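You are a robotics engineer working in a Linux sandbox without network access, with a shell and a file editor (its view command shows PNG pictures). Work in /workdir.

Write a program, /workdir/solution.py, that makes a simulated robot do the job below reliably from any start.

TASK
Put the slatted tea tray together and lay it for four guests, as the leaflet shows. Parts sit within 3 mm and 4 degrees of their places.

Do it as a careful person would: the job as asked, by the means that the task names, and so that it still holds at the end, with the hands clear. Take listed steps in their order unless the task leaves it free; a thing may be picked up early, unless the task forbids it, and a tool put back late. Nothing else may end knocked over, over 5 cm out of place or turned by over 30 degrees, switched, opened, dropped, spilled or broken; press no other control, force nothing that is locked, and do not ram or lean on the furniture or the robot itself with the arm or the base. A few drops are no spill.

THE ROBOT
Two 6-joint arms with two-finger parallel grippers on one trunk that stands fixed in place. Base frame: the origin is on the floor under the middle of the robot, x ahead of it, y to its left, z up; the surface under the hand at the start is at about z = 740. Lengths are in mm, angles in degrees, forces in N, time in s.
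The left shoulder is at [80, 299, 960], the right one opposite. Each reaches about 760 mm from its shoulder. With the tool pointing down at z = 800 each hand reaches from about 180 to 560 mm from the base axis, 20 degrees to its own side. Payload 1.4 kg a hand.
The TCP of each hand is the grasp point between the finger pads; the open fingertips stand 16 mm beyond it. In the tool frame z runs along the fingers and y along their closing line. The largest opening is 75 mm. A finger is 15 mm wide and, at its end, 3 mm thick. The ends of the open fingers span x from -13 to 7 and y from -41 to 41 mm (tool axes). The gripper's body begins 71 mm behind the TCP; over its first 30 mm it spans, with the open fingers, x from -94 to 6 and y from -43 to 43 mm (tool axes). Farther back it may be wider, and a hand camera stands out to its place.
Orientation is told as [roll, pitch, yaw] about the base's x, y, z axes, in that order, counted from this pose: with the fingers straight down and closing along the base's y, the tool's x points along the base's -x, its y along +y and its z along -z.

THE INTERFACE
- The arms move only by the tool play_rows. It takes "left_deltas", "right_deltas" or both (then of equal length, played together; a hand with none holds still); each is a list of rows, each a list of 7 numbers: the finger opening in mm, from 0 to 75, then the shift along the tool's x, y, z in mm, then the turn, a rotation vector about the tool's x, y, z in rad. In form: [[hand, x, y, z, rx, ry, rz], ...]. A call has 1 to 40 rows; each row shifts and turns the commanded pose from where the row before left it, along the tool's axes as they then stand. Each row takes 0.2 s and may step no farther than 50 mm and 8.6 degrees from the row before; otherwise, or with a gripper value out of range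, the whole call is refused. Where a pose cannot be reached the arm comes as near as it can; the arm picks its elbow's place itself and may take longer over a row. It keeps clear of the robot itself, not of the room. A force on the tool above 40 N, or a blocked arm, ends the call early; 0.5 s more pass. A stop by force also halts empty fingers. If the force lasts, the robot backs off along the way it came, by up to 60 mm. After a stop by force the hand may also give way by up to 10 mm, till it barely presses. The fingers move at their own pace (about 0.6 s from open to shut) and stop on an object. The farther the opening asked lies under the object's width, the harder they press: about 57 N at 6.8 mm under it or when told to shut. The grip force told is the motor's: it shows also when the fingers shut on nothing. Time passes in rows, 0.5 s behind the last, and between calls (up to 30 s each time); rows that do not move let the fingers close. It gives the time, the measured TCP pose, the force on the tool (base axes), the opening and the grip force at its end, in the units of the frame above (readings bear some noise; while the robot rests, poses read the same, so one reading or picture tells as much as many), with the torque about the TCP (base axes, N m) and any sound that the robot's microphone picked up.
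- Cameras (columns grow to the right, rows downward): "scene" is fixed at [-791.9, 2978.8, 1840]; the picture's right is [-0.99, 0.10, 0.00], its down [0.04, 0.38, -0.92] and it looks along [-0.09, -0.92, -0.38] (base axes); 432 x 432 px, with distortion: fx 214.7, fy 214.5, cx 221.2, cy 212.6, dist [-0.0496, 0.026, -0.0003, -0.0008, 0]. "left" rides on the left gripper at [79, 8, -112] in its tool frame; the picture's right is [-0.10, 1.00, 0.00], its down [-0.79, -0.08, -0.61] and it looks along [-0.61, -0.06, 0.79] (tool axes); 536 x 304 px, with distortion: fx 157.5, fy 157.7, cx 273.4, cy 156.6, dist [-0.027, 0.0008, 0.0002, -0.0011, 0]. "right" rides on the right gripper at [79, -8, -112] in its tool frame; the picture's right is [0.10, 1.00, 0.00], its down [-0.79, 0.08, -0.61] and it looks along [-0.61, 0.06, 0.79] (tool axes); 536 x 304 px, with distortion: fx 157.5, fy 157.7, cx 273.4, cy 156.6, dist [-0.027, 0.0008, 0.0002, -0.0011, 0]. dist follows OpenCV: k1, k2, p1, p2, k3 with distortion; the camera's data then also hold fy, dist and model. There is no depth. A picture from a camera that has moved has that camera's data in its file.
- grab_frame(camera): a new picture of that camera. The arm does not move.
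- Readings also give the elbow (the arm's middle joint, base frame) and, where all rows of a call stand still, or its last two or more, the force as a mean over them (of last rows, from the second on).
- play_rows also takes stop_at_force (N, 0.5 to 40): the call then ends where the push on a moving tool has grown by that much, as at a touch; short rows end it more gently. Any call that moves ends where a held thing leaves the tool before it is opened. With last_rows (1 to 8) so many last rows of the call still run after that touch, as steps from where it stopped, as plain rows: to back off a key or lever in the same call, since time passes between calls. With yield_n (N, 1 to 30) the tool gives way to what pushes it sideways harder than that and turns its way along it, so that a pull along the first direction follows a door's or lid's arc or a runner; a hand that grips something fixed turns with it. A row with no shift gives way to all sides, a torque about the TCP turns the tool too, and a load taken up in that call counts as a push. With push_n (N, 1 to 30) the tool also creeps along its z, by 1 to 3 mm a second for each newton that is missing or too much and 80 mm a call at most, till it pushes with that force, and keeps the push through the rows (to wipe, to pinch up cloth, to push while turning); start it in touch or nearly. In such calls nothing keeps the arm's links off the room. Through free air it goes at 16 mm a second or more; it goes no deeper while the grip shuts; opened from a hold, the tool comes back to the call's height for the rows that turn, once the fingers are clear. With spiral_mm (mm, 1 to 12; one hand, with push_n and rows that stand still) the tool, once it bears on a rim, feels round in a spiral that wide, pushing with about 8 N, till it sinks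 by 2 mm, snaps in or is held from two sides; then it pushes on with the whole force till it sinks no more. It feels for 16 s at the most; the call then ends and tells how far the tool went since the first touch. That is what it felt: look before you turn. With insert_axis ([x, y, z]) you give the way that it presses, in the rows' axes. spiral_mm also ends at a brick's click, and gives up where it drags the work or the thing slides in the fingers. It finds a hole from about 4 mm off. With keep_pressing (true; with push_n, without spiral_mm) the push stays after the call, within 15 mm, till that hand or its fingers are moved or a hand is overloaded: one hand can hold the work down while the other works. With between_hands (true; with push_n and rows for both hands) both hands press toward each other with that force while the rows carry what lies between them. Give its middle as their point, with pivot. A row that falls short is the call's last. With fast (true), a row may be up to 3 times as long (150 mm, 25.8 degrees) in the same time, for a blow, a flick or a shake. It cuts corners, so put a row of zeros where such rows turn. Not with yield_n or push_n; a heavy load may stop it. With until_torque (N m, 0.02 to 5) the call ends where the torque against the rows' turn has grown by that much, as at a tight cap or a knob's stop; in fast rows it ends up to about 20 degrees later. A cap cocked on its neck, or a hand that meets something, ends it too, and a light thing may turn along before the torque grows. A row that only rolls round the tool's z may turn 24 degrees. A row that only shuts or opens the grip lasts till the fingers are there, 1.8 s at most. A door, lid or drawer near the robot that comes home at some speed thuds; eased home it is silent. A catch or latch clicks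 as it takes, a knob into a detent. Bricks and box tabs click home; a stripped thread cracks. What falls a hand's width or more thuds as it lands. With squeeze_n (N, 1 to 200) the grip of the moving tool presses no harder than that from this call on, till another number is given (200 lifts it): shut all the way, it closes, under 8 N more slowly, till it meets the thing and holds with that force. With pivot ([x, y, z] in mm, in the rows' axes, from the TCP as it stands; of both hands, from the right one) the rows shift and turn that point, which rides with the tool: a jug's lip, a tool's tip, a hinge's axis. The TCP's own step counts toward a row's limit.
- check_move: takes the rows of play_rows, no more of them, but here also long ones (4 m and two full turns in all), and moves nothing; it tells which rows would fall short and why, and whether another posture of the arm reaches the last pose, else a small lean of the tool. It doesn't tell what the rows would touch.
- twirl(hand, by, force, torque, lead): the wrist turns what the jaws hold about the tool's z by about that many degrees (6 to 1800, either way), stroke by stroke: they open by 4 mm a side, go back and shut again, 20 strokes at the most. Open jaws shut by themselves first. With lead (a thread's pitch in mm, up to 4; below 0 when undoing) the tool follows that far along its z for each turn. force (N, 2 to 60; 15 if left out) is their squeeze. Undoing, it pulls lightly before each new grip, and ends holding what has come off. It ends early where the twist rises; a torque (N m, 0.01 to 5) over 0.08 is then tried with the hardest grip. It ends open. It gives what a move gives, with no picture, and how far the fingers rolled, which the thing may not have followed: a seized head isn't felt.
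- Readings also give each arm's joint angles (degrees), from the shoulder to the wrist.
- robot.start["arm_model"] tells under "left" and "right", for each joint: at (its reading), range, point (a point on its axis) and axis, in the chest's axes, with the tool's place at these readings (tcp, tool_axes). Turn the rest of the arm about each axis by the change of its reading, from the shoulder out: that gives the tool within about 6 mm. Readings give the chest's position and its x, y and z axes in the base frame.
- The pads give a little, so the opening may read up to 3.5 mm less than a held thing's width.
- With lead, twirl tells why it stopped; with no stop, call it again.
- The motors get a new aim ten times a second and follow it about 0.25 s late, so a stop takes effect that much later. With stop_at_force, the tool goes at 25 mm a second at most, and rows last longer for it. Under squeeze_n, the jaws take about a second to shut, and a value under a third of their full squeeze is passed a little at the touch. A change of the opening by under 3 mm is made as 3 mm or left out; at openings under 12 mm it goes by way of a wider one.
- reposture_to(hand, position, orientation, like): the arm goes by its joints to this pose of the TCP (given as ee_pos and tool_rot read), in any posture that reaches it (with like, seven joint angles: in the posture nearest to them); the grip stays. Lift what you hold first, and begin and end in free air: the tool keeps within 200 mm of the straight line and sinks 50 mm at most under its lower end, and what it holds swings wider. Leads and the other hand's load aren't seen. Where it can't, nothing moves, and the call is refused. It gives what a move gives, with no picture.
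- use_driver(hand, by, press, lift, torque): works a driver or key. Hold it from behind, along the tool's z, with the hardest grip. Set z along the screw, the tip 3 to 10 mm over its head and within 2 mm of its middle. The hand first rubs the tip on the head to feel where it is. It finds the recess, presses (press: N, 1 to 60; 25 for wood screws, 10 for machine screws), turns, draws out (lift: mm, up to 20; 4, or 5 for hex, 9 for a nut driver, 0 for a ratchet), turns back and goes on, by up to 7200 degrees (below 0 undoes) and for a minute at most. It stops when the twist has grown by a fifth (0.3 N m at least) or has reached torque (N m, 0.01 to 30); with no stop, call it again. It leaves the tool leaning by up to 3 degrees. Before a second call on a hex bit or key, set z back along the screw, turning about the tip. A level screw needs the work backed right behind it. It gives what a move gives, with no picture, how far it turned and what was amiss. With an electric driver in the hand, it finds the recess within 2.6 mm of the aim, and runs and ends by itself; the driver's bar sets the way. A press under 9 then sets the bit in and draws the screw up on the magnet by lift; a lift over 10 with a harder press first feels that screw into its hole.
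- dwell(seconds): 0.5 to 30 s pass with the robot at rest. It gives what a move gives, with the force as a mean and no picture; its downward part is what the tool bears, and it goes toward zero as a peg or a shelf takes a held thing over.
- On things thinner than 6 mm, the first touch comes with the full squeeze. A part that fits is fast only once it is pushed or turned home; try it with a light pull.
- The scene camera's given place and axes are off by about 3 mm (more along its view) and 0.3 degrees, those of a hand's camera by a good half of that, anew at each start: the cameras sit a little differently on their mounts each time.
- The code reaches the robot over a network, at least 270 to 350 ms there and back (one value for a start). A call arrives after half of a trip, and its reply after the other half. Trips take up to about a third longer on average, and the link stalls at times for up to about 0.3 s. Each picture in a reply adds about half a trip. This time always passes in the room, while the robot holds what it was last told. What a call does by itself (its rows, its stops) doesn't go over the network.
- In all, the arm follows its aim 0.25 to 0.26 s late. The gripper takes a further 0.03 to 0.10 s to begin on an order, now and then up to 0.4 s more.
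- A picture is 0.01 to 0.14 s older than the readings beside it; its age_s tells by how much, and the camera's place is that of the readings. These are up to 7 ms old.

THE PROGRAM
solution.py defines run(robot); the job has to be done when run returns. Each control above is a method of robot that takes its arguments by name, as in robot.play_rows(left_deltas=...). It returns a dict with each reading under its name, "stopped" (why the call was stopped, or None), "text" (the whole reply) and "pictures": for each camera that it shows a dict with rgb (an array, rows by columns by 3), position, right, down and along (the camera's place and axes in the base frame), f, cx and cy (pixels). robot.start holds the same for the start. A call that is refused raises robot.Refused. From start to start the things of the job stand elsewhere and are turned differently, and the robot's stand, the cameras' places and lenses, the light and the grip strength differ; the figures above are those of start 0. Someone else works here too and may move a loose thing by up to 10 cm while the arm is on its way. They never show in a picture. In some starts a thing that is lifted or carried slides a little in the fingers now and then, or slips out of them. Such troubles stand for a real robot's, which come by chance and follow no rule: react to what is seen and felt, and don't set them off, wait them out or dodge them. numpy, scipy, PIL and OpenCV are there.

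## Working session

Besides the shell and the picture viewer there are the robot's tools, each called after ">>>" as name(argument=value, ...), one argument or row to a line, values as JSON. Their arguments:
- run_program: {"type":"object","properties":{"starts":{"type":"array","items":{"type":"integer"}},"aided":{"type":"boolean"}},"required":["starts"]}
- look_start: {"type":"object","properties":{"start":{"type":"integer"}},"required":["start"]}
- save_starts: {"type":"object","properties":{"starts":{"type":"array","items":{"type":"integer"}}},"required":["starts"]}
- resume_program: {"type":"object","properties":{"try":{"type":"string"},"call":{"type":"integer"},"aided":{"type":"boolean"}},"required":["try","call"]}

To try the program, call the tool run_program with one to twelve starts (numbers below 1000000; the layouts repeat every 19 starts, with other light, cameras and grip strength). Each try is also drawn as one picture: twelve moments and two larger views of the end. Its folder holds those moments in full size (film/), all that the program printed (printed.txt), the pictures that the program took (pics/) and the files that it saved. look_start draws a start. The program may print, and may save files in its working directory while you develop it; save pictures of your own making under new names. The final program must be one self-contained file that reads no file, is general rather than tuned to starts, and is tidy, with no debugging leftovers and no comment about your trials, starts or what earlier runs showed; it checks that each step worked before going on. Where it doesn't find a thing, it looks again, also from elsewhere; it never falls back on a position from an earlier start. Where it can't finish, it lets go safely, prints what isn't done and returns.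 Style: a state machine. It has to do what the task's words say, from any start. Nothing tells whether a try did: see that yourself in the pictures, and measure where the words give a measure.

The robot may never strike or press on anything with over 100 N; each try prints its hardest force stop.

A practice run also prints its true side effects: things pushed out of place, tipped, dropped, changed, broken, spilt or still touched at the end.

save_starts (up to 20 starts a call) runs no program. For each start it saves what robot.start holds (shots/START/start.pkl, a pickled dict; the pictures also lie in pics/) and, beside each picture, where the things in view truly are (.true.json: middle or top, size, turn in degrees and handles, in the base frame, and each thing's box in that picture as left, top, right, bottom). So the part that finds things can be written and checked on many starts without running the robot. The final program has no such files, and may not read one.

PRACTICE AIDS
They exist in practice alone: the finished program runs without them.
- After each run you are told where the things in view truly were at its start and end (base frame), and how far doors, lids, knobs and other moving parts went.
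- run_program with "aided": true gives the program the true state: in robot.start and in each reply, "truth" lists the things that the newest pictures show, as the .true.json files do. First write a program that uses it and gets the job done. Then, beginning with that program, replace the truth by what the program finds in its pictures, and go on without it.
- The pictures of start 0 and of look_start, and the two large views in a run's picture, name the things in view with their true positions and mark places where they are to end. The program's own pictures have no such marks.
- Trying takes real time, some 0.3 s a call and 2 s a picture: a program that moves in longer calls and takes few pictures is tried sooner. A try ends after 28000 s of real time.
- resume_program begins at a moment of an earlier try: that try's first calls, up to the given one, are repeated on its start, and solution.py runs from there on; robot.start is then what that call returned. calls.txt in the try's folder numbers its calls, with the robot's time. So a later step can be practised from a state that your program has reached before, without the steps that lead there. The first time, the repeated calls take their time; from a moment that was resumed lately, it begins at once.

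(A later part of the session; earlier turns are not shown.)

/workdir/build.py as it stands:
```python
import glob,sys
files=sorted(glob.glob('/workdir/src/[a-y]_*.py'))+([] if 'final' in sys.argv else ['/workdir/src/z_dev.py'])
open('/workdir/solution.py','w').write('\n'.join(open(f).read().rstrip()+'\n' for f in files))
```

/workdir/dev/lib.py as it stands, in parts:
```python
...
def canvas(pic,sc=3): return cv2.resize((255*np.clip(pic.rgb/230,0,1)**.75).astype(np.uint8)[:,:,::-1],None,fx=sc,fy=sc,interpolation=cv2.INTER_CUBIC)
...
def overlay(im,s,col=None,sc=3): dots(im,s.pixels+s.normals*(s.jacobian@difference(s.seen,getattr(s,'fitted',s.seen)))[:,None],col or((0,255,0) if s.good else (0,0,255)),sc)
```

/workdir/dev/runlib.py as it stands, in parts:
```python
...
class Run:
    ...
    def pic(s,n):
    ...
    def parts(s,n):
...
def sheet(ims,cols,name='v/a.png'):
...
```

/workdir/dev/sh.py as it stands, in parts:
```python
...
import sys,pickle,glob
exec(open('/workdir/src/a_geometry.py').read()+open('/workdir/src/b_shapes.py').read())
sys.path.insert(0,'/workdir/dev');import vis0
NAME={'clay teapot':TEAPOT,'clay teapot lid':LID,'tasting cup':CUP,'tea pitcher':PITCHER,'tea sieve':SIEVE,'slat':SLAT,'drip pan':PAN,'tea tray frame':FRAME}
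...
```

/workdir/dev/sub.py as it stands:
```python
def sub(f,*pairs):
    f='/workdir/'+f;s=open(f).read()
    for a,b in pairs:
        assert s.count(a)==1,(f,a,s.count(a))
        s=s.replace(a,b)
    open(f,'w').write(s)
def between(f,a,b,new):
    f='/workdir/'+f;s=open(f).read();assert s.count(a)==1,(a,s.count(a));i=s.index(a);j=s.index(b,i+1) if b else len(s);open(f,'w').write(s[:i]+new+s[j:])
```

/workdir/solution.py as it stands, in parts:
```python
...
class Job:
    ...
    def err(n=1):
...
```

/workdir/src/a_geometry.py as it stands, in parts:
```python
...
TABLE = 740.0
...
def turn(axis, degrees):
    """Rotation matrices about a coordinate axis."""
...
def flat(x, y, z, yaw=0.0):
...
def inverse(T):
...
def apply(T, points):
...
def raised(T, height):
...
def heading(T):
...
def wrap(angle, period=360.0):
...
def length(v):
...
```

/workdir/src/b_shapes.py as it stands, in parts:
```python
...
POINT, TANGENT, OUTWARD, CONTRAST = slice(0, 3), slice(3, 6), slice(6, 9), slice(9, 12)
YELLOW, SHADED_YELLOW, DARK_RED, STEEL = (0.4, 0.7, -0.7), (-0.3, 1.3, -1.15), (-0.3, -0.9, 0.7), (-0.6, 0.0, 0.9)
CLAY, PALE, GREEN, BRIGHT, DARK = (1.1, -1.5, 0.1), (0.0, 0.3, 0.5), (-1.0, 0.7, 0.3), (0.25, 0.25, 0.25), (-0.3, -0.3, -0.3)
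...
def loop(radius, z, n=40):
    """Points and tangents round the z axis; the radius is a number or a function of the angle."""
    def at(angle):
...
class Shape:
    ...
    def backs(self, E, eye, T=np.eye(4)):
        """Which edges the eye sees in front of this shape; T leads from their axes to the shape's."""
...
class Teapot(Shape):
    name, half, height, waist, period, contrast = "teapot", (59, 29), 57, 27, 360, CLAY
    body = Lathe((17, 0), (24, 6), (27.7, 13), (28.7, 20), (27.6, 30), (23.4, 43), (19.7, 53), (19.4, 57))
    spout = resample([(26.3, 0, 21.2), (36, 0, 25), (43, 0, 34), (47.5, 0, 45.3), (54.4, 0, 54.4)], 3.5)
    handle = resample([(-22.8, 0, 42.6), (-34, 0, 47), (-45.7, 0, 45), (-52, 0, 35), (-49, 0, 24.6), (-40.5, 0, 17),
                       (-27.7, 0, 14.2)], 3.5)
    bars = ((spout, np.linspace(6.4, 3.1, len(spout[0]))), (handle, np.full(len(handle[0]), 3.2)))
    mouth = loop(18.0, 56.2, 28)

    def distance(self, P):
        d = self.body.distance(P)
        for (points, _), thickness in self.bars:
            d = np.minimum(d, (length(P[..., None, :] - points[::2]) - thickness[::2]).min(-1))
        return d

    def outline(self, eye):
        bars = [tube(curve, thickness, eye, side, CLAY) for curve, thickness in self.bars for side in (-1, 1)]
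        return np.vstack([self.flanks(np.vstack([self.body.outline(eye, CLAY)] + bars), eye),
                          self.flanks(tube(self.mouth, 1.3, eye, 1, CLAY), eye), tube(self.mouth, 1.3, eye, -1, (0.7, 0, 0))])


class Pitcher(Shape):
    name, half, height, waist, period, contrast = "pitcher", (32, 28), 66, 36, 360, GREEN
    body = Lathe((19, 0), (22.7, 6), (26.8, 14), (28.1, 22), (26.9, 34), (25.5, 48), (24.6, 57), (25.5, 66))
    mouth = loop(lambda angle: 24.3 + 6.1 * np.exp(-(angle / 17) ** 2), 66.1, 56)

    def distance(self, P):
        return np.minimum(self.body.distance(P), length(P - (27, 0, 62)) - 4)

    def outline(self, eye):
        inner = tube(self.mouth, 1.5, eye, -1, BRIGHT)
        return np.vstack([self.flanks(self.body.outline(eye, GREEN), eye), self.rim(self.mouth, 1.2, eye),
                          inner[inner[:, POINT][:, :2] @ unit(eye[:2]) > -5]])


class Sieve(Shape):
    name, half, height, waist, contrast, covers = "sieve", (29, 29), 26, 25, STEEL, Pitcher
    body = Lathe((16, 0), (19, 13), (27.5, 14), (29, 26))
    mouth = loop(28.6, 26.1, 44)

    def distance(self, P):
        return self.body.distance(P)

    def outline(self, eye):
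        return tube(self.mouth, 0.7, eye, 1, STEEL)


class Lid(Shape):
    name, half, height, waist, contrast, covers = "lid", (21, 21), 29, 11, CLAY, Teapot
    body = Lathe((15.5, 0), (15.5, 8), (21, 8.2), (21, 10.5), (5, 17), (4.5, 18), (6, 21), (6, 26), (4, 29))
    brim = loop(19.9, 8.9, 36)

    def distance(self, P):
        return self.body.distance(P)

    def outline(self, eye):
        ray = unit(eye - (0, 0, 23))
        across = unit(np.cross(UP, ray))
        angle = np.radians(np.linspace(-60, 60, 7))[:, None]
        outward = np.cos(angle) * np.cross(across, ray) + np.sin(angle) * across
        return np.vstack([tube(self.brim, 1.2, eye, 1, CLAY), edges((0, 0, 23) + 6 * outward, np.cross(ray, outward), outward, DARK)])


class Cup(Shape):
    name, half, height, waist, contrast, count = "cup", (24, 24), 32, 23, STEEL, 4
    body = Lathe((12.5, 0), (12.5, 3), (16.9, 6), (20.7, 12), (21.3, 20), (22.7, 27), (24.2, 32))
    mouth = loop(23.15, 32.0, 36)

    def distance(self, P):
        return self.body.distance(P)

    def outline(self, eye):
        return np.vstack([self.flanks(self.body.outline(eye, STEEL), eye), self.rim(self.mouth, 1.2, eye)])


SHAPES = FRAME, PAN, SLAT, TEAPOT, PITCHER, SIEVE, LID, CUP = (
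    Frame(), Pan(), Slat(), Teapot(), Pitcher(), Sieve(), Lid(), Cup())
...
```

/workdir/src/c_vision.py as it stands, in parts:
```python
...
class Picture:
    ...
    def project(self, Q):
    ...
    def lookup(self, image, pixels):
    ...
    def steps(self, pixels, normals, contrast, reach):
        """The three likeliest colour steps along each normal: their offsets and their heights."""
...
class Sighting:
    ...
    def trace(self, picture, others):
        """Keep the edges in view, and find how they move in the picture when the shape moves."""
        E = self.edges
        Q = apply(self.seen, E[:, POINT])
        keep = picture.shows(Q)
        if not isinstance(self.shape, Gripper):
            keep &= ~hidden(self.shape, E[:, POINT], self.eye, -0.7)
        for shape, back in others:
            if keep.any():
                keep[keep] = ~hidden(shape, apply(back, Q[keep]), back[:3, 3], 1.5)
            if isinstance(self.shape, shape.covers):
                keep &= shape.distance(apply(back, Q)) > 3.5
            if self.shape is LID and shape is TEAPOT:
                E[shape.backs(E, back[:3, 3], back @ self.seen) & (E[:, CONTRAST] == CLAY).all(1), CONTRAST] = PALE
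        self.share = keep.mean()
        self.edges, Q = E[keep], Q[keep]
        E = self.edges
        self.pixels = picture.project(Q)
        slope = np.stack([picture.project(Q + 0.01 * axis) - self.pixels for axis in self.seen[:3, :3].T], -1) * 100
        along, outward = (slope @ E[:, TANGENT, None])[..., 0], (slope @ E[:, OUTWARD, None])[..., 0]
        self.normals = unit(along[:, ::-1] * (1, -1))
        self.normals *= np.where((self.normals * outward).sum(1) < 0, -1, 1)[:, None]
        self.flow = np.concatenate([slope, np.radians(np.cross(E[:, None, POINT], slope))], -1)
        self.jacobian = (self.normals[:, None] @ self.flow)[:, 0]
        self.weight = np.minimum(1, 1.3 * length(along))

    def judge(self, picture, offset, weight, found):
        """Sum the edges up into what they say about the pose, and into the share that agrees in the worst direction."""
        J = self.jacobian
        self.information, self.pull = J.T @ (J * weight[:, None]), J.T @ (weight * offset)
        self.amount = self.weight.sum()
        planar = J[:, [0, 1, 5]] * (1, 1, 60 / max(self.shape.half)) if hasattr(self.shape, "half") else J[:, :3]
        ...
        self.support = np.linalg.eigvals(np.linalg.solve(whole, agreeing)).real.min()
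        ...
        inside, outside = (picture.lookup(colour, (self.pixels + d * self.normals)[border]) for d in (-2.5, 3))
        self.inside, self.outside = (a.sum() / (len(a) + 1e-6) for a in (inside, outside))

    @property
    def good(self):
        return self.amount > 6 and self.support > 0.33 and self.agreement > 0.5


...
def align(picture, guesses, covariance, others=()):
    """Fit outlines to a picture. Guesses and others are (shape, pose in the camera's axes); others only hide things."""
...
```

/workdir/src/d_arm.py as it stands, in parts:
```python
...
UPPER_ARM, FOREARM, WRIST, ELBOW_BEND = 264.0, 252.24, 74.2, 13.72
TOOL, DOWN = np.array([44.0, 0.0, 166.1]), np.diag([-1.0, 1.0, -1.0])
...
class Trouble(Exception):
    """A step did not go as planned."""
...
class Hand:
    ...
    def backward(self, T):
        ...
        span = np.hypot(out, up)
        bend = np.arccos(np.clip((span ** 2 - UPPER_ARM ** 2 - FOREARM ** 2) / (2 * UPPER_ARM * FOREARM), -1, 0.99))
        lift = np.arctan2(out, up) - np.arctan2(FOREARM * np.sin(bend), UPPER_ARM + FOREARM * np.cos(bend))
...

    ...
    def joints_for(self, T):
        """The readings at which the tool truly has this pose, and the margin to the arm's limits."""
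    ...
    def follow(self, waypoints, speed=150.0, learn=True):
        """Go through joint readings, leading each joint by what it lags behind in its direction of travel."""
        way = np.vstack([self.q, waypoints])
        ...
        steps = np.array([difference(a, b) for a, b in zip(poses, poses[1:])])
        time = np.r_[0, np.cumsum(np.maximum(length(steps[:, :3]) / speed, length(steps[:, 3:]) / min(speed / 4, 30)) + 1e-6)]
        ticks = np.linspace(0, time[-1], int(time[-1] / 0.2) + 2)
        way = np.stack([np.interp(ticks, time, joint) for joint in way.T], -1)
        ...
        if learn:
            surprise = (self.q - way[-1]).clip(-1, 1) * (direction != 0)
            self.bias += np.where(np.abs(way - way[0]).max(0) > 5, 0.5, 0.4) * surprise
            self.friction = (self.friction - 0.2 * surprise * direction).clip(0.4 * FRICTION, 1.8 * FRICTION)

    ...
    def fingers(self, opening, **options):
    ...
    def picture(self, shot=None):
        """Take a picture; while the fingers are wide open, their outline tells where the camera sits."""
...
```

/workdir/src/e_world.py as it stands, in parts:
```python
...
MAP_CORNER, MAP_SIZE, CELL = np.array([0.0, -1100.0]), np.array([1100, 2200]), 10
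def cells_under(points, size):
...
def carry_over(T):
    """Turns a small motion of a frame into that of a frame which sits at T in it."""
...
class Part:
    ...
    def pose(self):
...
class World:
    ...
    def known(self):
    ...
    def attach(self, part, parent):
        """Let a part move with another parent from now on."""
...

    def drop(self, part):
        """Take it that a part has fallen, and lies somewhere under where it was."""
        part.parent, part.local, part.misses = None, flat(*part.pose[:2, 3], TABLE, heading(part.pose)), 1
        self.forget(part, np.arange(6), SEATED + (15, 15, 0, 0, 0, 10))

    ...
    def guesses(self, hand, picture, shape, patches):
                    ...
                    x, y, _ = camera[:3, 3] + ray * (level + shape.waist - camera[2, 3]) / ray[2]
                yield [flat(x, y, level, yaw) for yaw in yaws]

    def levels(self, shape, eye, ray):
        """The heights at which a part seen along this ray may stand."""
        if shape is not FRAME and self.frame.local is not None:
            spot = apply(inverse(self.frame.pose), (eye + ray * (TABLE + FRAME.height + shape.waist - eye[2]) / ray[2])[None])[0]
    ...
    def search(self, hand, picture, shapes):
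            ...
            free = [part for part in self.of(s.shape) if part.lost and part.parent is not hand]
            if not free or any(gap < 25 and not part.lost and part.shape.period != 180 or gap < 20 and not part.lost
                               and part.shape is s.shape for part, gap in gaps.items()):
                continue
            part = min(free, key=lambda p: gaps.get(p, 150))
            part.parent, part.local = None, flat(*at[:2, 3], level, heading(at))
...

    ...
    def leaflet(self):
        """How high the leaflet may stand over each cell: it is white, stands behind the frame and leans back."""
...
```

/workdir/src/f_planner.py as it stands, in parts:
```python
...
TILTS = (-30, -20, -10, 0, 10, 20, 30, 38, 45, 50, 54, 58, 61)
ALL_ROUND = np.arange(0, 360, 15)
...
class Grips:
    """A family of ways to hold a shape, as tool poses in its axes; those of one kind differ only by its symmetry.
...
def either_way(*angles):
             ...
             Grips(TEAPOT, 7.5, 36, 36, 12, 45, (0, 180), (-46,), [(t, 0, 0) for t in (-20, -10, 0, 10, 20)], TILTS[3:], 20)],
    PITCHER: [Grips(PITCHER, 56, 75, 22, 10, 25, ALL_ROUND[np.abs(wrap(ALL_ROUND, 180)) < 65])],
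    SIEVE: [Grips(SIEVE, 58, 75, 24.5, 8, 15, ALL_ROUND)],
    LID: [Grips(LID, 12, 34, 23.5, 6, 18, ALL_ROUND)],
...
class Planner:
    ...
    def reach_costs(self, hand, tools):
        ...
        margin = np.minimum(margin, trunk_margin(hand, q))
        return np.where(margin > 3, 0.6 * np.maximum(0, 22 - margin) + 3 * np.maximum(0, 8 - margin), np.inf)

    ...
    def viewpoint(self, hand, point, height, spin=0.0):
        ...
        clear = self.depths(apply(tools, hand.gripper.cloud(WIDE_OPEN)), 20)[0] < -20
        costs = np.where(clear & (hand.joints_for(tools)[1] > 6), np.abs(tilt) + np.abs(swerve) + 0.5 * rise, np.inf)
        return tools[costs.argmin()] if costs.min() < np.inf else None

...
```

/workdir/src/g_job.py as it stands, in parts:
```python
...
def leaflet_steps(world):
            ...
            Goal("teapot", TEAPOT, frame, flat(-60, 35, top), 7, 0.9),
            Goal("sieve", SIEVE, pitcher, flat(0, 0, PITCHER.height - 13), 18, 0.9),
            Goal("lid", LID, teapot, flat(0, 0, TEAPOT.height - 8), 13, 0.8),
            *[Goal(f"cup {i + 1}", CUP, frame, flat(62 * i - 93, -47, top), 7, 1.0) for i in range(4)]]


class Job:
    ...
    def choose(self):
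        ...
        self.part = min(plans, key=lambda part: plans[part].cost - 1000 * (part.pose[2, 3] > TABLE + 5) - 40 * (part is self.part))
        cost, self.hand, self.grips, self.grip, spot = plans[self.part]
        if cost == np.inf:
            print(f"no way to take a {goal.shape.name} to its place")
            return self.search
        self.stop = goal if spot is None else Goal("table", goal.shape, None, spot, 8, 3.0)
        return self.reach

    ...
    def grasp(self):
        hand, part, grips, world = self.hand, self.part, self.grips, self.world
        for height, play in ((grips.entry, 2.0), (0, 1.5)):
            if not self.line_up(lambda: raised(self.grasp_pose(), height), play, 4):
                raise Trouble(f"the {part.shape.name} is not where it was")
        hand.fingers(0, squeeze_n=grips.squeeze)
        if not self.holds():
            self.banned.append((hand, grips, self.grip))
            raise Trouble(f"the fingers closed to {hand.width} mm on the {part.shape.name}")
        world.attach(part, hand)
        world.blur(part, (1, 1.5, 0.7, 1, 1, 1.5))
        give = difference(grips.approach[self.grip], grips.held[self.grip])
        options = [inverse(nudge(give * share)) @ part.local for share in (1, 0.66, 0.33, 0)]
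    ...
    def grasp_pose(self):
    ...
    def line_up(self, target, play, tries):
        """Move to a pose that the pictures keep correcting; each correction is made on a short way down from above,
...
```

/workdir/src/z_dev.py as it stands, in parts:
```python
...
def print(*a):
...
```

```bash
cd /workdir; cat > /tmp/e.py <<'E'
import sys;sys.path.insert(0,'/workdir/dev')
from sub import *
sub('src/b_shapes.py',
('(27.7, 13), (28.7, 20), (27.6, 30), (23.4, 43), (19.7, 53), (19.4, 57))','(27.7, 13), (28.8, 20), (28, 30), (23.7, 43), (19.8, 53), (19.5, 57))'),
('[(26.3, 0, 21.2), (36, 0, 25), (43, 0, 34), (47.5, 0, 45.3), (54.4, 0, 54.4)]','[(25.8, 0, 22), (36, 0, 25), (43.1, 0, 33.9), (47.3, 0, 45.4), (54.2, 0, 54.6)]'),
('[(-22.8, 0, 42.6), (-34, 0, 47), (-45.7, 0, 45), (-52, 0, 35), (-49, 0, 24.6), (-40.5, 0, 17),\n                       (-27.7, 0, 14.2)], 3.5)','[(-22.7, 0, 42.8), (-34, 0, 47.5), (-46, 0, 45.7), (-52, 0, 35), (-48.5, 0, 25), (-40.2, 0, 17.6),\n                       (-27.5, 0, 15)], 3.5)'),
('np.linspace(6.4, 3.1, len(spout[0]))','np.linspace(6.5, 3.2, len(spout[0]))'),
('mouth = loop(18.0, 56.2, 28)','mouth = loop(17.9, 56.4, 28)'),
('(22.7, 6), (26.8, 14)','(22.4, 6), (26.6, 14)'),('66.1, 56)','66.3, 56)'),
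('loop(28.6, 26.1, 44)','loop(28.6, 26.3, 44)'),('(20.7, 12), (21.3, 20)','(21, 12), (21.4, 20)'),('loop(23.15, 32.0, 36)','loop(23.1, 32.2, 36)'),
('(0, 0, 23) + 6 * outward','(0, 0, 23) + 7 * outward'),('brim = loop(19.9, 8.9, 36)','brim = loop(19.9, 8.8, 36)'))
sub('src/c_vision.py',
('''                E[shape.backs(E, back[:3, 3], back @ self.seen) & (E[:, CONTRAST] == CLAY).all(1), CONTRAST] = PALE
''','''                backed = shape.backs(E, back[:3, 3], back @ self.seen) & (E[:, CONTRAST] == CLAY).all(1)
                E[backed, POINT] -= 0.7 * E[backed, OUTWARD]
                E[backed, CONTRAST] = PALE
'''),
('''        self.edges, Q = E[keep], Q[keep]
        E = self.edges
''','''        self.edges = E = E[keep]
        Q = apply(self.seen, E[:, POINT])
'''))
E
python3 /tmp/e.py; cd dev; cat > held.py <<'E'
# held.py SHAPE RUN:n,n : refit the part, camera from the truth of the resting ones
from ba import *
shape={s.name.split()[-1]:s for s in SHAPES}[sys.argv[1]];ims=[]
for a in sys.argv[2:]:
    name,ns=a.split(':');R=Run(name)
    for n in map(int,ns.split(',')):
        l=R.looks[n];items=[];tool=l['cam']@inverse(l['mount'])
        for sh,T,v,lost in R.parts(n):
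            ts=[t for t in l['truth'] or [] if NAME.get(t['name']) is sh];t=ts and min(ts,key=lambda t:length(np.array(t['centre'][:2])-T[:2,3]))
            if t and length(np.array(t['centre'][:2])-T[:2,3])<25 and sh is not PAN:
                items.append((sh,T,flat(*t['centre'][:2],t['centre'][2]-sh.height/2+(.5 if sh in(LID,TEAPOT) else 0),heading(T)+(wrap(t['yaw']-heading(T),sh.period) if sh.period else 0))))
        k=min([i for i in range(len(items)) if items[i][0] is shape],key=lambda i:length(items[i][1][:3,3]-tool[:3,3]));fixed=items[:k]+items[k+1:]
        A=np.array([i[1][:2,3] for i in fixed]);B=np.array([i[2][:2,3] for i in fixed]);a,b=A-A.mean(0),B-B.mean(0);th=np.degrees(np.arctan2((a[:,0]*b[:,1]-a[:,1]*b[:,0]).sum(),(a*b).sum()))
        G=flat(*B.mean(0),0,th)@flat(*-A.mean(0),0);back=inverse(G@l['cam']);pic=R.pic(n);seen=[back@i[2] for i in items]
        M=np.vstack([carry_over(S) for S in seen]);C=M@np.diag([3,3,3,1,1,1.])**2@M.T+np.diag(np.concatenate([[.4,.4,.05,.03,.03,.4] if j!=k else [2,2,.3,.5,.5,2] for j in range(len(items))])**2)
        S=align(pic,[(i[0],s) for i,s in zip(items,seen)],C);j=[i for i in range(len(items)) if items[i][0] is FRAME][0]
        cam=items[j][2]@inverse(S[j].fitted);err=(cam@S[k].fitted)[:3,3]-items[k][2][:3,3];err=err@turn(2,heading(tool@pose(R=DOWN)))
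        print(name,n,'err(fwd,left,z)',err,'agree %.2f sup %.2f share %.2f'%(S[k].agreement,S[k].support,S[k].share),'hand z err %.1f'%(l['cam'][2,3]-cam[2,3]))
        im=canvas(pic,8)
        for s in S: overlay(im,s,sc=8)
        Q=apply(seen[k],np.array([[0,0,shape.height/2]]));c=pic.project(Q)[0];h=int(np.clip(1.7*max(shape.half)*158/Q[0,2],20,100));c=np.clip(c,h,pic.size-h).astype(int)*8;h*=8
        ims.append(cv2.resize(im[c[1]-h:c[1]+h,c[0]-h:c[0]+h][::-1,::-1],(300,300),interpolation=cv2.INTER_AREA))
sheet(ims,min(5,len(ims)))
E
python3 held.py lid 013_start16:544,546,548,552,554 013_start5:512,514,516,520,522 013_start0:635,637,639,643,645
```

```text
013_start16 544 err(fwd,left,z) [-1.34 -0.3  -0.03] agree 0.93 sup 0.90 share 0.63 hand z err -1.5
013_start16 546 err(fwd,left,z) [-1.23 -0.69 -0.02] agree 0.89 sup 0.89 share 0.63 hand z err -1.3
013_start16 548 err(fwd,left,z) [-0.81 -0.37  0.  ] agree 0.85 sup 0.84 share 0.63 hand z err -1.4
013_start16 552 err(fwd,left,z) [-0.76 -0.56  0.02] agree 0.88 sup 0.85 share 1.00 hand z err -1.5
013_start16 554 err(fwd,left,z) [-1.05 -0.61 -0.02] agree 0.87 sup 0.86 share 1.00 hand z err -1.8
013_start5 512 err(fwd,left,z) [-1.32  0.05 -0.08] agree 0.88 sup 0.87 share 0.60 hand z err -0.0
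013_start5 514 err(fwd,left,z) [-1.59  0.02 -0.08] agree 0.89 sup 0.90 share 0.63 hand z err 0.0
013_start5 516 err(fwd,left,z) [-1.05  0.7  -0.03] agree 0.93 sup 0.85 share 0.63 hand z err 0.1
013_start5 520 err(fwd,left,z) [-0.04  0.54  0.03] agree 0.86 sup 0.80 share 1.00 hand z err 0.1
013_start5 522 err(fwd,left,z) [-0.24  0.43 -0.04] agree 0.98 sup 0.95 share 1.00 hand z err 0.1
013_start0 635 err(fwd,left,z) [ 0.11  0.8  -0.03] agree 0.96 sup 0.95 share 0.63 hand z err -0.5
013_start0 637 err(fwd,left,z) [ 0.    0.11 -0.05] agree 0.93 sup 0.90 share 0.63 hand z err -0.9
013_start0 639 err(fwd,left,z) [-0.4  -0.64 -0.07] agree 0.93 sup 0.90 share 0.63 hand z err -1.2
013_start0 643 err(fwd,left,z) [ 0.86  0.41 -0.  ] agree 0.84 sup 0.81 share 1.00 hand z err -0.9
013_start0 645 err(fwd,left,z) [ 0.8   0.36 -0.03] agree 0.91 sup 0.86 share 1.00 hand z err -1.0
```

View /workdir/v/a.png

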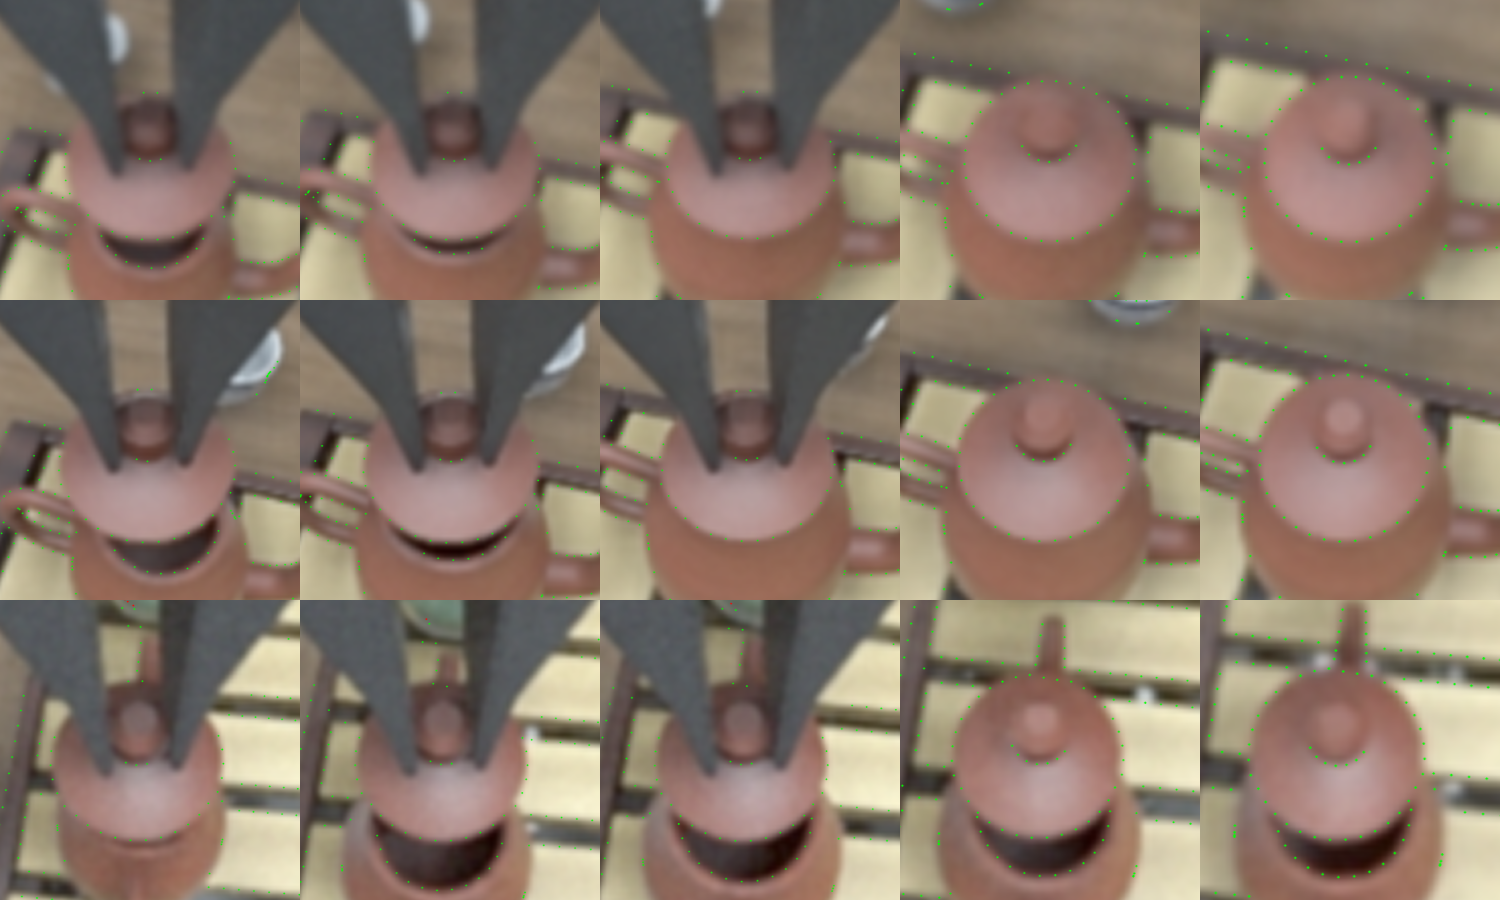

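```bash
cd /workdir; ls runs | tr '\n' ' '; echo; for f in runs/*/printed.txt runs/*/trace.txt; do grep -H -i -E "TEXT.*(left the|slip|thud|fell)|was stopped" $f | cut -c1-230; done | head -40; python3 dev/st.py 013_start8 | grep -E "pitcher" | cut -c1-200 | head -8
```

```text
002_start4 003_start0 004_start12 005_start11 005_start17 005_start6 006_start17 007_start0 008_start0 009_start0 009_start15 009_start7 010_start7 011_start1 012_start11 012_start16 012_start8 013_start0 013_start16 013_start5 013_start8 014_start8 015_start8 016_start8 017_start8 018_start8 019_start8 
runs/011_start1/printed.txt:   TEXT 157 ["left joints allow a turn about the tool's z of: [70.0, -170.0]", 'stopped in row 6 (left hand): the held thing left the tool; the commanded pose is now the measured one']
runs/011_start1/printed.txt:grasp: the left arm was stopped: stopped in row 6 (left hand): the held thing left the tool; the commanded pose is now the measured one
runs/011_start1/printed.txt:   TEXT 239 ["left joints allow a turn about the tool's z of: [200.0, -40.0]", 'stopped in row 6 (left hand): the held thing left the tool; the commanded pose is now the measured one']
runs/011_start1/printed.txt:carry: the left arm was stopped: stopped in row 6 (left hand): the held thing left the tool; the commanded pose is now the measured one
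runs/012_start11/printed.txt:   TEXT 501 ['stopped in row 12 (right hand): the held thing left the tool; the commanded pose is now the measured one']
runs/012_start11/printed.txt:carry: the right arm was stopped: stopped in row 12 (right hand): the held thing left the tool; the commanded pose is now the measured one
runs/017_start8/printed.txt:    raise Trouble(f"the {self.side} arm was stopped: {stopped}")
runs/017_start8/printed.txt:<run_path>.Trouble: the left arm was stopped: stopped in row 5 (left hand): the arm was blocked; the commanded pose is now the measured one
runs/013_start8/trace.txt:   TEXT 227 ['stopped in row 6 (left hand): the held thing left the tool; the commanded pose is now the measured one']
runs/013_start8/trace.txt:carry: the left arm was stopped: stopped in row 6 (left hand): the held thing left the tool; the commanded pose is now the measured one
runs/013_start8/trace.txt:   TEXT 690 ['stopped in row 4 (left hand): the held thing left the tool; the commanded pose is now the measured one']
runs/013_start8/trace.txt:carry: the left arm was stopped: stopped in row 4 (left hand): the held thing left the tool; the commanded pose is now the measured one
504s #360 pitcher left fam 0 at [669.8 43.7 739.7] tilt 50 to table [485. 135.] |- search.
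512s #364 pitcher left fam 0 at [614.3 76.8 740. ] tilt 45 to table [485. 135.] |. grasp....- !grasp: the pitcher is not where it was! recover.
535s #381 pitcher left fam 0 at [615.2 76.8 740. ] tilt 45 to table [485. 135.] |. grasp...- !grasp: the pitcher is not where it was! recover.
554s #395 pitcher left fam 0 at [615.6 76.5 739.9] tilt 45 to table [485. 135.] |. grasp.....- !grasp: the pitcher is not where it was! recover.
579s #415 pitcher left fam 0 at [619. 75.1 740. ] tilt 38 to table [485. 105.] |. grasp...- !grasp: the pitcher is not where it was! recover.
598s #429 pitcher left fam 0 at [618.3 75.5 739.9] tilt 45 to table [485. 135.] |. grasp.- !grasp: the pitcher is not where it was! recover.
610s #437 pitcher left fam 0 at [618.1 75.6 739.9] tilt 45 to table [485. 135.] |. grasp...- !grasp: the pitcher is not where it was! recover.
628s #451 pitcher left fam 0 at [617.8 75.7 739.9] tilt 45 to table [485. 135.] |. grasp.- !grasp: the pitcher is not where it was! recover.
```

```bash
cd /workdir; grep -B3 -A5 -E "TEXT (157|239) " runs/011_start1/printed.txt | cut -c1-190 | grep -v "arm was stopped"; grep -B3 -A5 -E "TEXT 501 " runs/012_start11/printed.txt | cut -c1-190| grep -v "arm was stopped";  grep -B3 -A5 -E "TEXT (227|690) " runs/013_start8/trace.txt | cut -c1-190| grep -v "arm was stopped"; grep -A12 "512s reach" runs/013_start8/trace.txt | cut -c1-170; cd dev; python3 crop.py pitcher 1 013_start8:366,368,374,377
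```

```text
   TEXT 154 ["left joints allow a turn about the tool's z of: [70.0, -170.0]"]
    155 l see  5  P0.85   grasp [ 0.3  0.2  0.7  0.2 -0.  -0.3]
   TEXT 156 ["left joints allow a turn about the tool's z of: [70.0, -170.0]"]
   TEXT 157 ["left joints allow a turn about the tool's z of: [70.0, -170.0]", 'stopped in row 6 (left hand): the held thing left the tool; the commanded pose is now the measured one']
   246s recover 
   TEXT 159 ["left joints allow a turn about the tool's z of: [70.0, -170.0]"]
   TEXT 160 ["left joints allow a turn about the tool's z of: [70.0, -170.0]"]
    161 l see  6F P0.89  
--
   TEXT 237 ["left joints allow a turn about the tool's z of: [40.0, -10.0]"]
   360s carry width 29.1
    238 l see  8F P0.94   inhand [ 1.   0.  -0.   0.1  0.2  0.5]
   TEXT 239 ["left joints allow a turn about the tool's z of: [200.0, -40.0]", 'stopped in row 6 (left hand): the held thing left the tool; the commanded pose is now the measured one']
   363s recover 
   TEXT 241 ["left joints allow a turn about the tool's z of: [200.0, -40.0]"]
   TEXT 242 ["left joints allow a turn about the tool's z of: [200.0, -40.0]"]
    243 l see  9F P1.00  
    497 r see 10F P0.90   grasp [-0.7 -0.1 -0.5 -0.2  0.1 -0.1] T[401.0, -684.0, 773.0] 139.0 0
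   674s carry width 56.8
    500 r see 10F P0.90   inhand [ 1.5 -0.1  1.2 -0.  -0.4 -1. ]
   TEXT 501 ['stopped in row 12 (right hand): the held thing left the tool; the commanded pose is now the measured one']
   680s recover 
    505 r see 11F -- ['pitcher'] 
   684s search 
    507 r see 10F -- ['pitcher'] 
    223 l see  4F P0.99   grasp [ 0.3  1.1  0.3 -0.1 -0.3 -0.4] T[427.0, 107.0, 746.0] -1.0 0
   329s carry width 29.0
    226 l see  4F P0.95   inhand [-1.3  0.1  0.   0.7  0.   0.1]
   TEXT 227 ['stopped in row 6 (left hand): the held thing left the tool; the commanded pose is now the measured one']
   333s recover 
    231 l see  6F P0.76  
   337s reach slat 5 left fam 0 at [415.3 148.1 740. ] tilt 0 to slat 5 [333.2 279.1]
    233 l see  5  P1.00   grasp [-53.9  -4.5  56.2   0.3   0.3   0.2] T[426.0, 113.0, 746.0] 17.0 0
--
    686 l see  9F P1.00   grasp [-0.3 -0.5  1.1  0.1 -0.1  0.1] T[406.0, -79.0, 753.0] 113.0 0
   957s carry width 57.1
    689 l see  9F P1.00   inhand [ 1.7 -0.4 -0.2  1.  -0.   0.1]
   TEXT 690 ['stopped in row 4 (left hand): the held thing left the tool; the commanded pose is now the measured one']
   962s recover 
    694 l see 10F P1.00   T[431.0, -52.0, 753.0] 107.0 0
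   966s reach sieve left fam 0 at [428.6 -66.9 740. ] tilt 0 to sieve [369.7 278.3]
    696 l see 10F P1.00   grasp [ 2.8  0.6 54.8  0.1 -0.1  0.4] T[431.0, -52.0, 753.0] 107.0 0
   512s reach pitcher left fam 0 at [614.3  76.8 740. ] tilt 45 to table [485. 135.]
    366 l see  1  P1.00   grasp [68.8 -2.7 72.3 -0.9 -0.6 -1.2] T[612.0, 102.0, 773.0] -50.0 0
   516s grasp 
    368 l see  1  P0.88   grasp [43.4 -2.3 41.6  0.1  0.   0.4] T[612.0, 102.0, 773.0] -50.0 0
    371 l see  1  P0.91   grasp [40.8 -0.9 41.8  0.4 -0.4 -0.3] T[612.0, 102.0, 773.0] -50.0 0
    374 l see  1  P0.91   grasp [49.4  1.6 46.  -0.3  0.7  0.3] T[612.0, 102.0, 773.0] -50.0 0
    377 l see  1  P0.90   grasp [49.8  2.2 45.4 -0.3  0.9  0.5] T[612.0, 102.0, 773.0] -50.0 0
    379 l see  0  -- ['pitcher']  grasp [-3.8 -1.3 -0.3  0.2 -0.4 -0.1] T[612.0, 102.0, 773.0] -50.0 0
grasp: the pitcher is not where it was
   532s recover 
    381 l see  1  P0.92   T[612.0, 102.0, 773.0] -50.0 0
   535s reach pitcher left fam 0 at [615.2  76.8 740. ] tilt 45 to table [485. 135.]
    383 l see  1  P1.00   grasp [74.7  1.8 70.7 -0.3  0.3 -0.1] T[612.0, 102.0, 773.0] -50.0 0
```

View /workdir/v/a.png

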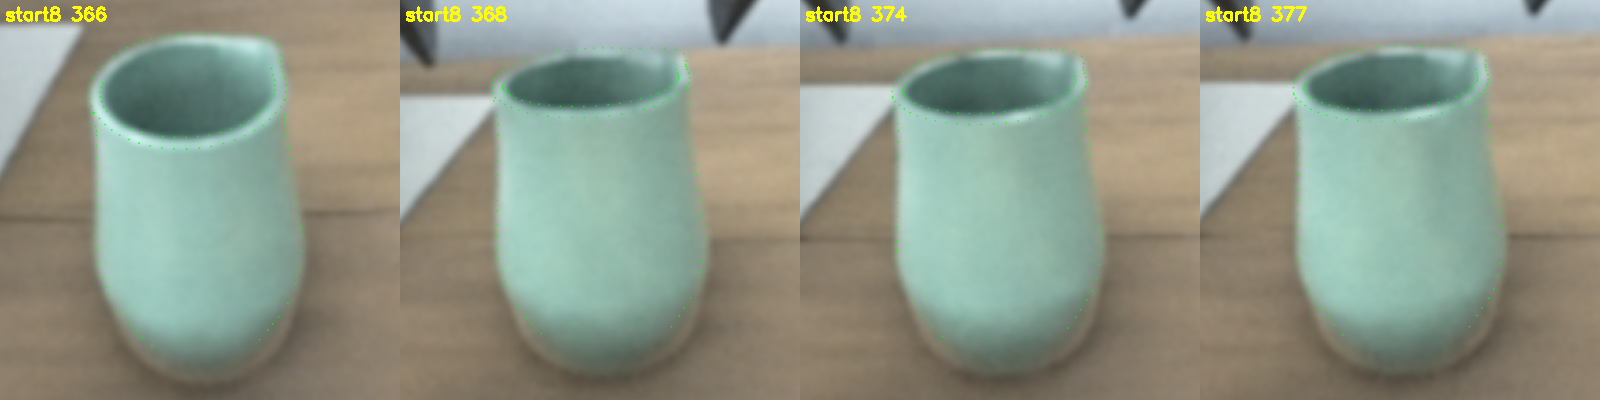

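```bash
cd /workdir; cat > /tmp/e.py <<'E'
import sys;sys.path.insert(0,'/workdir/dev')
from sub import *
sub('src/d_arm.py',
('''        """Go through joint readings, leading each joint by what it lags behind in its direction of travel."""''',
'''        """Go through joint readings, leading each joint by what it lags behind in its direction of travel. A nearly
        straight elbow has to move slowly, or the forearm swings past its aim."""'''),
('''        time = np.r_[0, np.cumsum(np.maximum(length(steps[:, :3]) / speed, length(steps[:, 3:]) / min(speed / 4, 30)) + 1e-6)]
''','''        elbow = np.abs(np.diff(90 / (np.maximum(way[:, 2] - ELBOW_BEND, 5) + 3)))
        spans = np.maximum.reduce([length(steps[:, :3]) / speed, length(steps[:, 3:]) / min(speed / 4, 30), elbow])
        time = np.r_[0, np.cumsum(spans + 1e-6)]
'''),
('''            surprise = (self.q - way[-1]).clip(-1, 1) * (direction != 0)
''','''            surprise = (self.q - way[-1]) * (direction != 0) / max(1, np.abs(self.q - way[-1]).max())
'''),
('-1, 0.99))','-1, 0.985))'))
sub('src/f_planner.py',
('0.6 * np.maximum(0, 22 - margin) + 3 * np.maximum(0, 8 - margin)','0.6 * np.maximum(0, 25 - margin) + 4 * np.maximum(0, 13 - margin)'),
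('(hand.joints_for(tools)[1] > 6)','(hand.joints_for(tools)[1] > 15)'))
sub('src/c_vision.py',
('''        self.inside, self.outside = (a.sum() / (len(a) + 1e-6) for a in (inside, outside))
''','''        self.inside, self.outside = (a.sum() / (len(a) + 1e-6) for a in (inside, outside))
        self.hollow = self.shape is LID and np.median(picture.lookup(picture.light, picture.project(apply(self.seen, LID.dome)))) < 0.33
'''),
('self.agreement > 0.5','self.agreement > 0.5 and not self.hollow'))
sub('src/b_shapes.py',
('brim = loop(19.9, 8.8, 36)','brim, dome = loop(19.9, 8.8, 36), loop(12, 14, 12)[0]'),
('''    name, half, height, waist, contrast, covers = "lid", (21, 21), 29, 11, CLAY, Teapot''','''    name, half, height, waist, contrast, covers, plug = "lid", (21, 21), 29, 11, CLAY, Teapot, 8'''),
('''covers = "sieve", (29, 29), 26, 25, STEEL, Pitcher''','''covers, plug = "sieve", (29, 29), 26, 25, STEEL, Pitcher, 14'''),
('(19, 13), (27.5, 14), (29, 26))','(19, 13.5), (27.5, 14.5), (29, 26))'))
sub('src/e_world.py',
('''                yield [flat(x, y, level, yaw) for yaw in yaws]
''','''                yield [flat(x, y, level, yaw) for yaw in yaws]
        for base in self.known() if shape in (SIEVE, LID) else ():
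            if base.in_view and isinstance(base.shape, shape.covers):
                yield [raised(base.pose, base.shape.height - shape.plug)]
'''),
('''            if not free or any(gap < 25 and not part.lost and part.shape.period != 180 or gap < 20 and not part.lost
                               and part.shape is s.shape for part, gap in gaps.items()):
                continue
''','''            rivals = [part for part, gap in gaps.items() if gap < 22 and not part.lost and abs(part.pose[2, 3] - level) < 30]
            if not free or any(part.shape is s.shape or part.shape.period != 180 for part in rivals):
                continue
            if self.leaflet()[cells_under(at[:3, 3], CELL)] > 0:
                continue
'''),
('''    def drop(self, part):
        """Take it that a part has fallen, and lies somewhere under where it was."""
        part.parent, part.local, part.misses = None, flat(*part.pose[:2, 3], TABLE, heading(part.pose)), 1
''','''    def drop(self, part):
        """Take it that a part has fallen, and lies somewhere under where it was."""
        part.parent, part.local, part.misses = None, flat(*part.pose[:2, 3], TABLE, heading(part.pose)), 1
'''))
sub('src/g_job.py',
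('PITCHER.height - 13','PITCHER.height - SIEVE.plug'),('TEAPOT.height - 8','TEAPOT.height - LID.plug'),
('''        cost, self.hand, self.grips, self.grip, spot = plans[self.part]
        if cost == np.inf:
            print(f"no way to take a {goal.shape.name} to its place")
            return self.search
''','''        if plans[self.part].cost == np.inf:
            print(f"no way to take the {goal.shape.name} to its place")
            self.part.misses += 1
            return self.search
        _, self.hand, self.grips, self.grip, spot = plans[self.part]
'''),
('''        for height, play in ((grips.entry, 2.0), (0, 1.5)):
            if not self.line_up(lambda: raised(self.grasp_pose(), height), play, 4):
                raise Trouble(f"the {part.shape.name} is not where it was")
        hand.fingers(0, squeeze_n=grips.squeeze)
''','''        if not self.line_up(lambda: raised(self.grasp_pose(), grips.entry), 2.0, 4):
            raise Trouble(f"the {part.shape.name} is not where it was")
        self.line_up(self.grasp_pose, 1.5, 4)
        hand.fingers(0, squeeze_n=grips.squeeze)
'''),
('''        world.attach(part, hand)
''','''        world.attach(part, hand)
        part.misses = 0
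'''))
E
python3 /tmp/e.py; python3 build.py; cd dev; time python3 plan.py 2>&1 | tail -30 | cut -c1-220
```

```text
Traceback (most recent call last):
  File "/workdir/dev/plan.py", line 15, in <module>
    W=setup(s);goals=leaflet_steps(W);taken=[];out=[];t0=time.time()
  File "/workdir/dev/plan.py", line 6, in setup
    st=pickle.load(open(f'shots/{s}/start.pkl','rb'));H=[Hand(Fake(st),k) for k in('left','right')];W=World(H)
                   ~~~~^^^^^^^^^^^^^^^^^^^^^^^^^^^^^
FileNotFoundError: [Errno 2] No such file or directory: 'shots/0/start.pkl'
real	0m1.568s
user	0m1.720s
sys	0m0.052s
```

```bash
cd /workdir; time python3 dev/plan.py 2>&1 | tail -30 | cut -c1-250
```

```text
0 8s slat5:la20(68)>l0 slat6:l38(79)>l0 pitche:r0(34)>l0 teapot:l30(35) lid:l20(25) cup2:l-10(16) cup3:l30(35) cup 4:?
1 6s slat6:r-10(46)>l0 pitche:r-10(45)>l0 teapot:l38(59)>l0 lid:l30(35)
2 9s slat5:l-30(56)>l0 slat6:la0(115)>l0 pitche:l-20(33) teapot:la54(97)>l0 lid:l38(59)>l0 cup3:l30(37) cup 4:?
3 11s drippa:l30(54) slat1:l10(38) slat2:r0(52)>l20(20) slat3:r0(47)>l10 slat5:r-20(27) slat6:r10(33) teapot:lb58(154)>l30(35) lid:l38(98)>l30(35) cup1:r0(42)>l0 cup2:r30(35) cup3:r38(69)>r10 cup4:r58(107)>l0
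4 7s slat6:la20(85)>l0 pitche:l20(20) teapot:l54(83)>l0 lid:l38(63)>l0 cup4:l30(44)
5 6s slat6:r38(71)>l0 pitche:l20(31) teapot:l30(49) sieve:r0(34)>l0 cup3:l20(20) cup4:l30(35)
6 8s slat6:r50(78)>l0 pitche:r0(33)>l0 teapot:l38(59)>l0 cup2:l-10(15) cup3:l20(20) cup4:l30(35)
7 6s slat6:l30(66)>l0 pitche:r0(34)>l0 teapot:la54(93)>l0 lid:l30(35) cup3:l30(35) cup 4:?
8 5s slat5:l0(16) slat6:l20(20) pitche:NONE[670.  72.] teapot:l20(20)
9 13s slat5:l-10(38) slat6:rb50(119)>l0 pitche:r0(37)>l0 teapot:l50(78)>l0 lid:l30(35) cup2:l10(17) cup3:l30(53) cup4:l30(59)
10 7s slat5:l30(65)>l0 slat6:la0(92)>l0 teapot:l38(66)>l0 cup4:l-10(19)
11 4s pitche:r20(20) teapot:l30(35) cup 4:?
12 9s slat5:l30(57)>l0 slat6:ra0(59)>l0 pitche:l20(20) teapot:l38(59)>l0 sieve:l38(60)>l0 cup3:l-10(17) cup 4:?
13 7s slat6:rb45(94)>r0 teapot:l30(35) cup4:r20(23)
14 7s slat5:l-20(36) slat6:l38(73)>l0 pitche:r0(39)>l0 teapot:l30(51)>l0 lid:l58(93)>l0 cup4:l30(35)
15 6s slat6:l38(73)>l0 pitche:r10(38)>l0 teapot:l30(37) lid:l45(67)>l0 cup3:l20(32) cup4:l30(35)
16 6s slat6:l0(58) teapot:l50(73)>l0 cup4:l30(47)
17 9s slat5:la0(63)>l0 slat6:l50(91)>l0 pitche:r10(39)>l0 teapot:l45(71)>l0 lid:l20(27)
18 17s slat5:la0(61)>l0 slat6:rb50(113)>l0 pitche:l20(20) teapot:la54(95)>l0 sieve:r0(36)>l0 lid:l30(35) cup1:l0(15) cup2:l20(20) cup3:l10(35) cup4:la58(122)>l0
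real	2m33.673s
user	2m27.221s
sys	0m1.103s
```

```bash
cd /workdir; cat > /tmp/e.py <<'E'
import sys;sys.path.insert(0,'/workdir/dev')
from sub import *
sub('src/f_planner.py',
('''    PITCHER: [Grips(PITCHER, 56, 75, 22, 10, 25, ALL_ROUND[np.abs(wrap(ALL_ROUND, 180)) < 65])],
''','''    PITCHER: [Grips(PITCHER, 56, 75, 22, 10, 25, either_way(0, 15, 30, 45, 60)),
              Grips(PITCHER, 50, 70, 54, 8, 30, either_way(0, 15, 30, 45, 60), tilts=TILTS[7:], cost=10)],
'''))
E
python3 /tmp/e.py; python3 build.py; python3 dev/plan.py 8 | cut -c1-200
```

```text
8 5s slat5:l0(16) slat6:l20(20) pitche:la54(88)>l0 teapot:l20(20)
```

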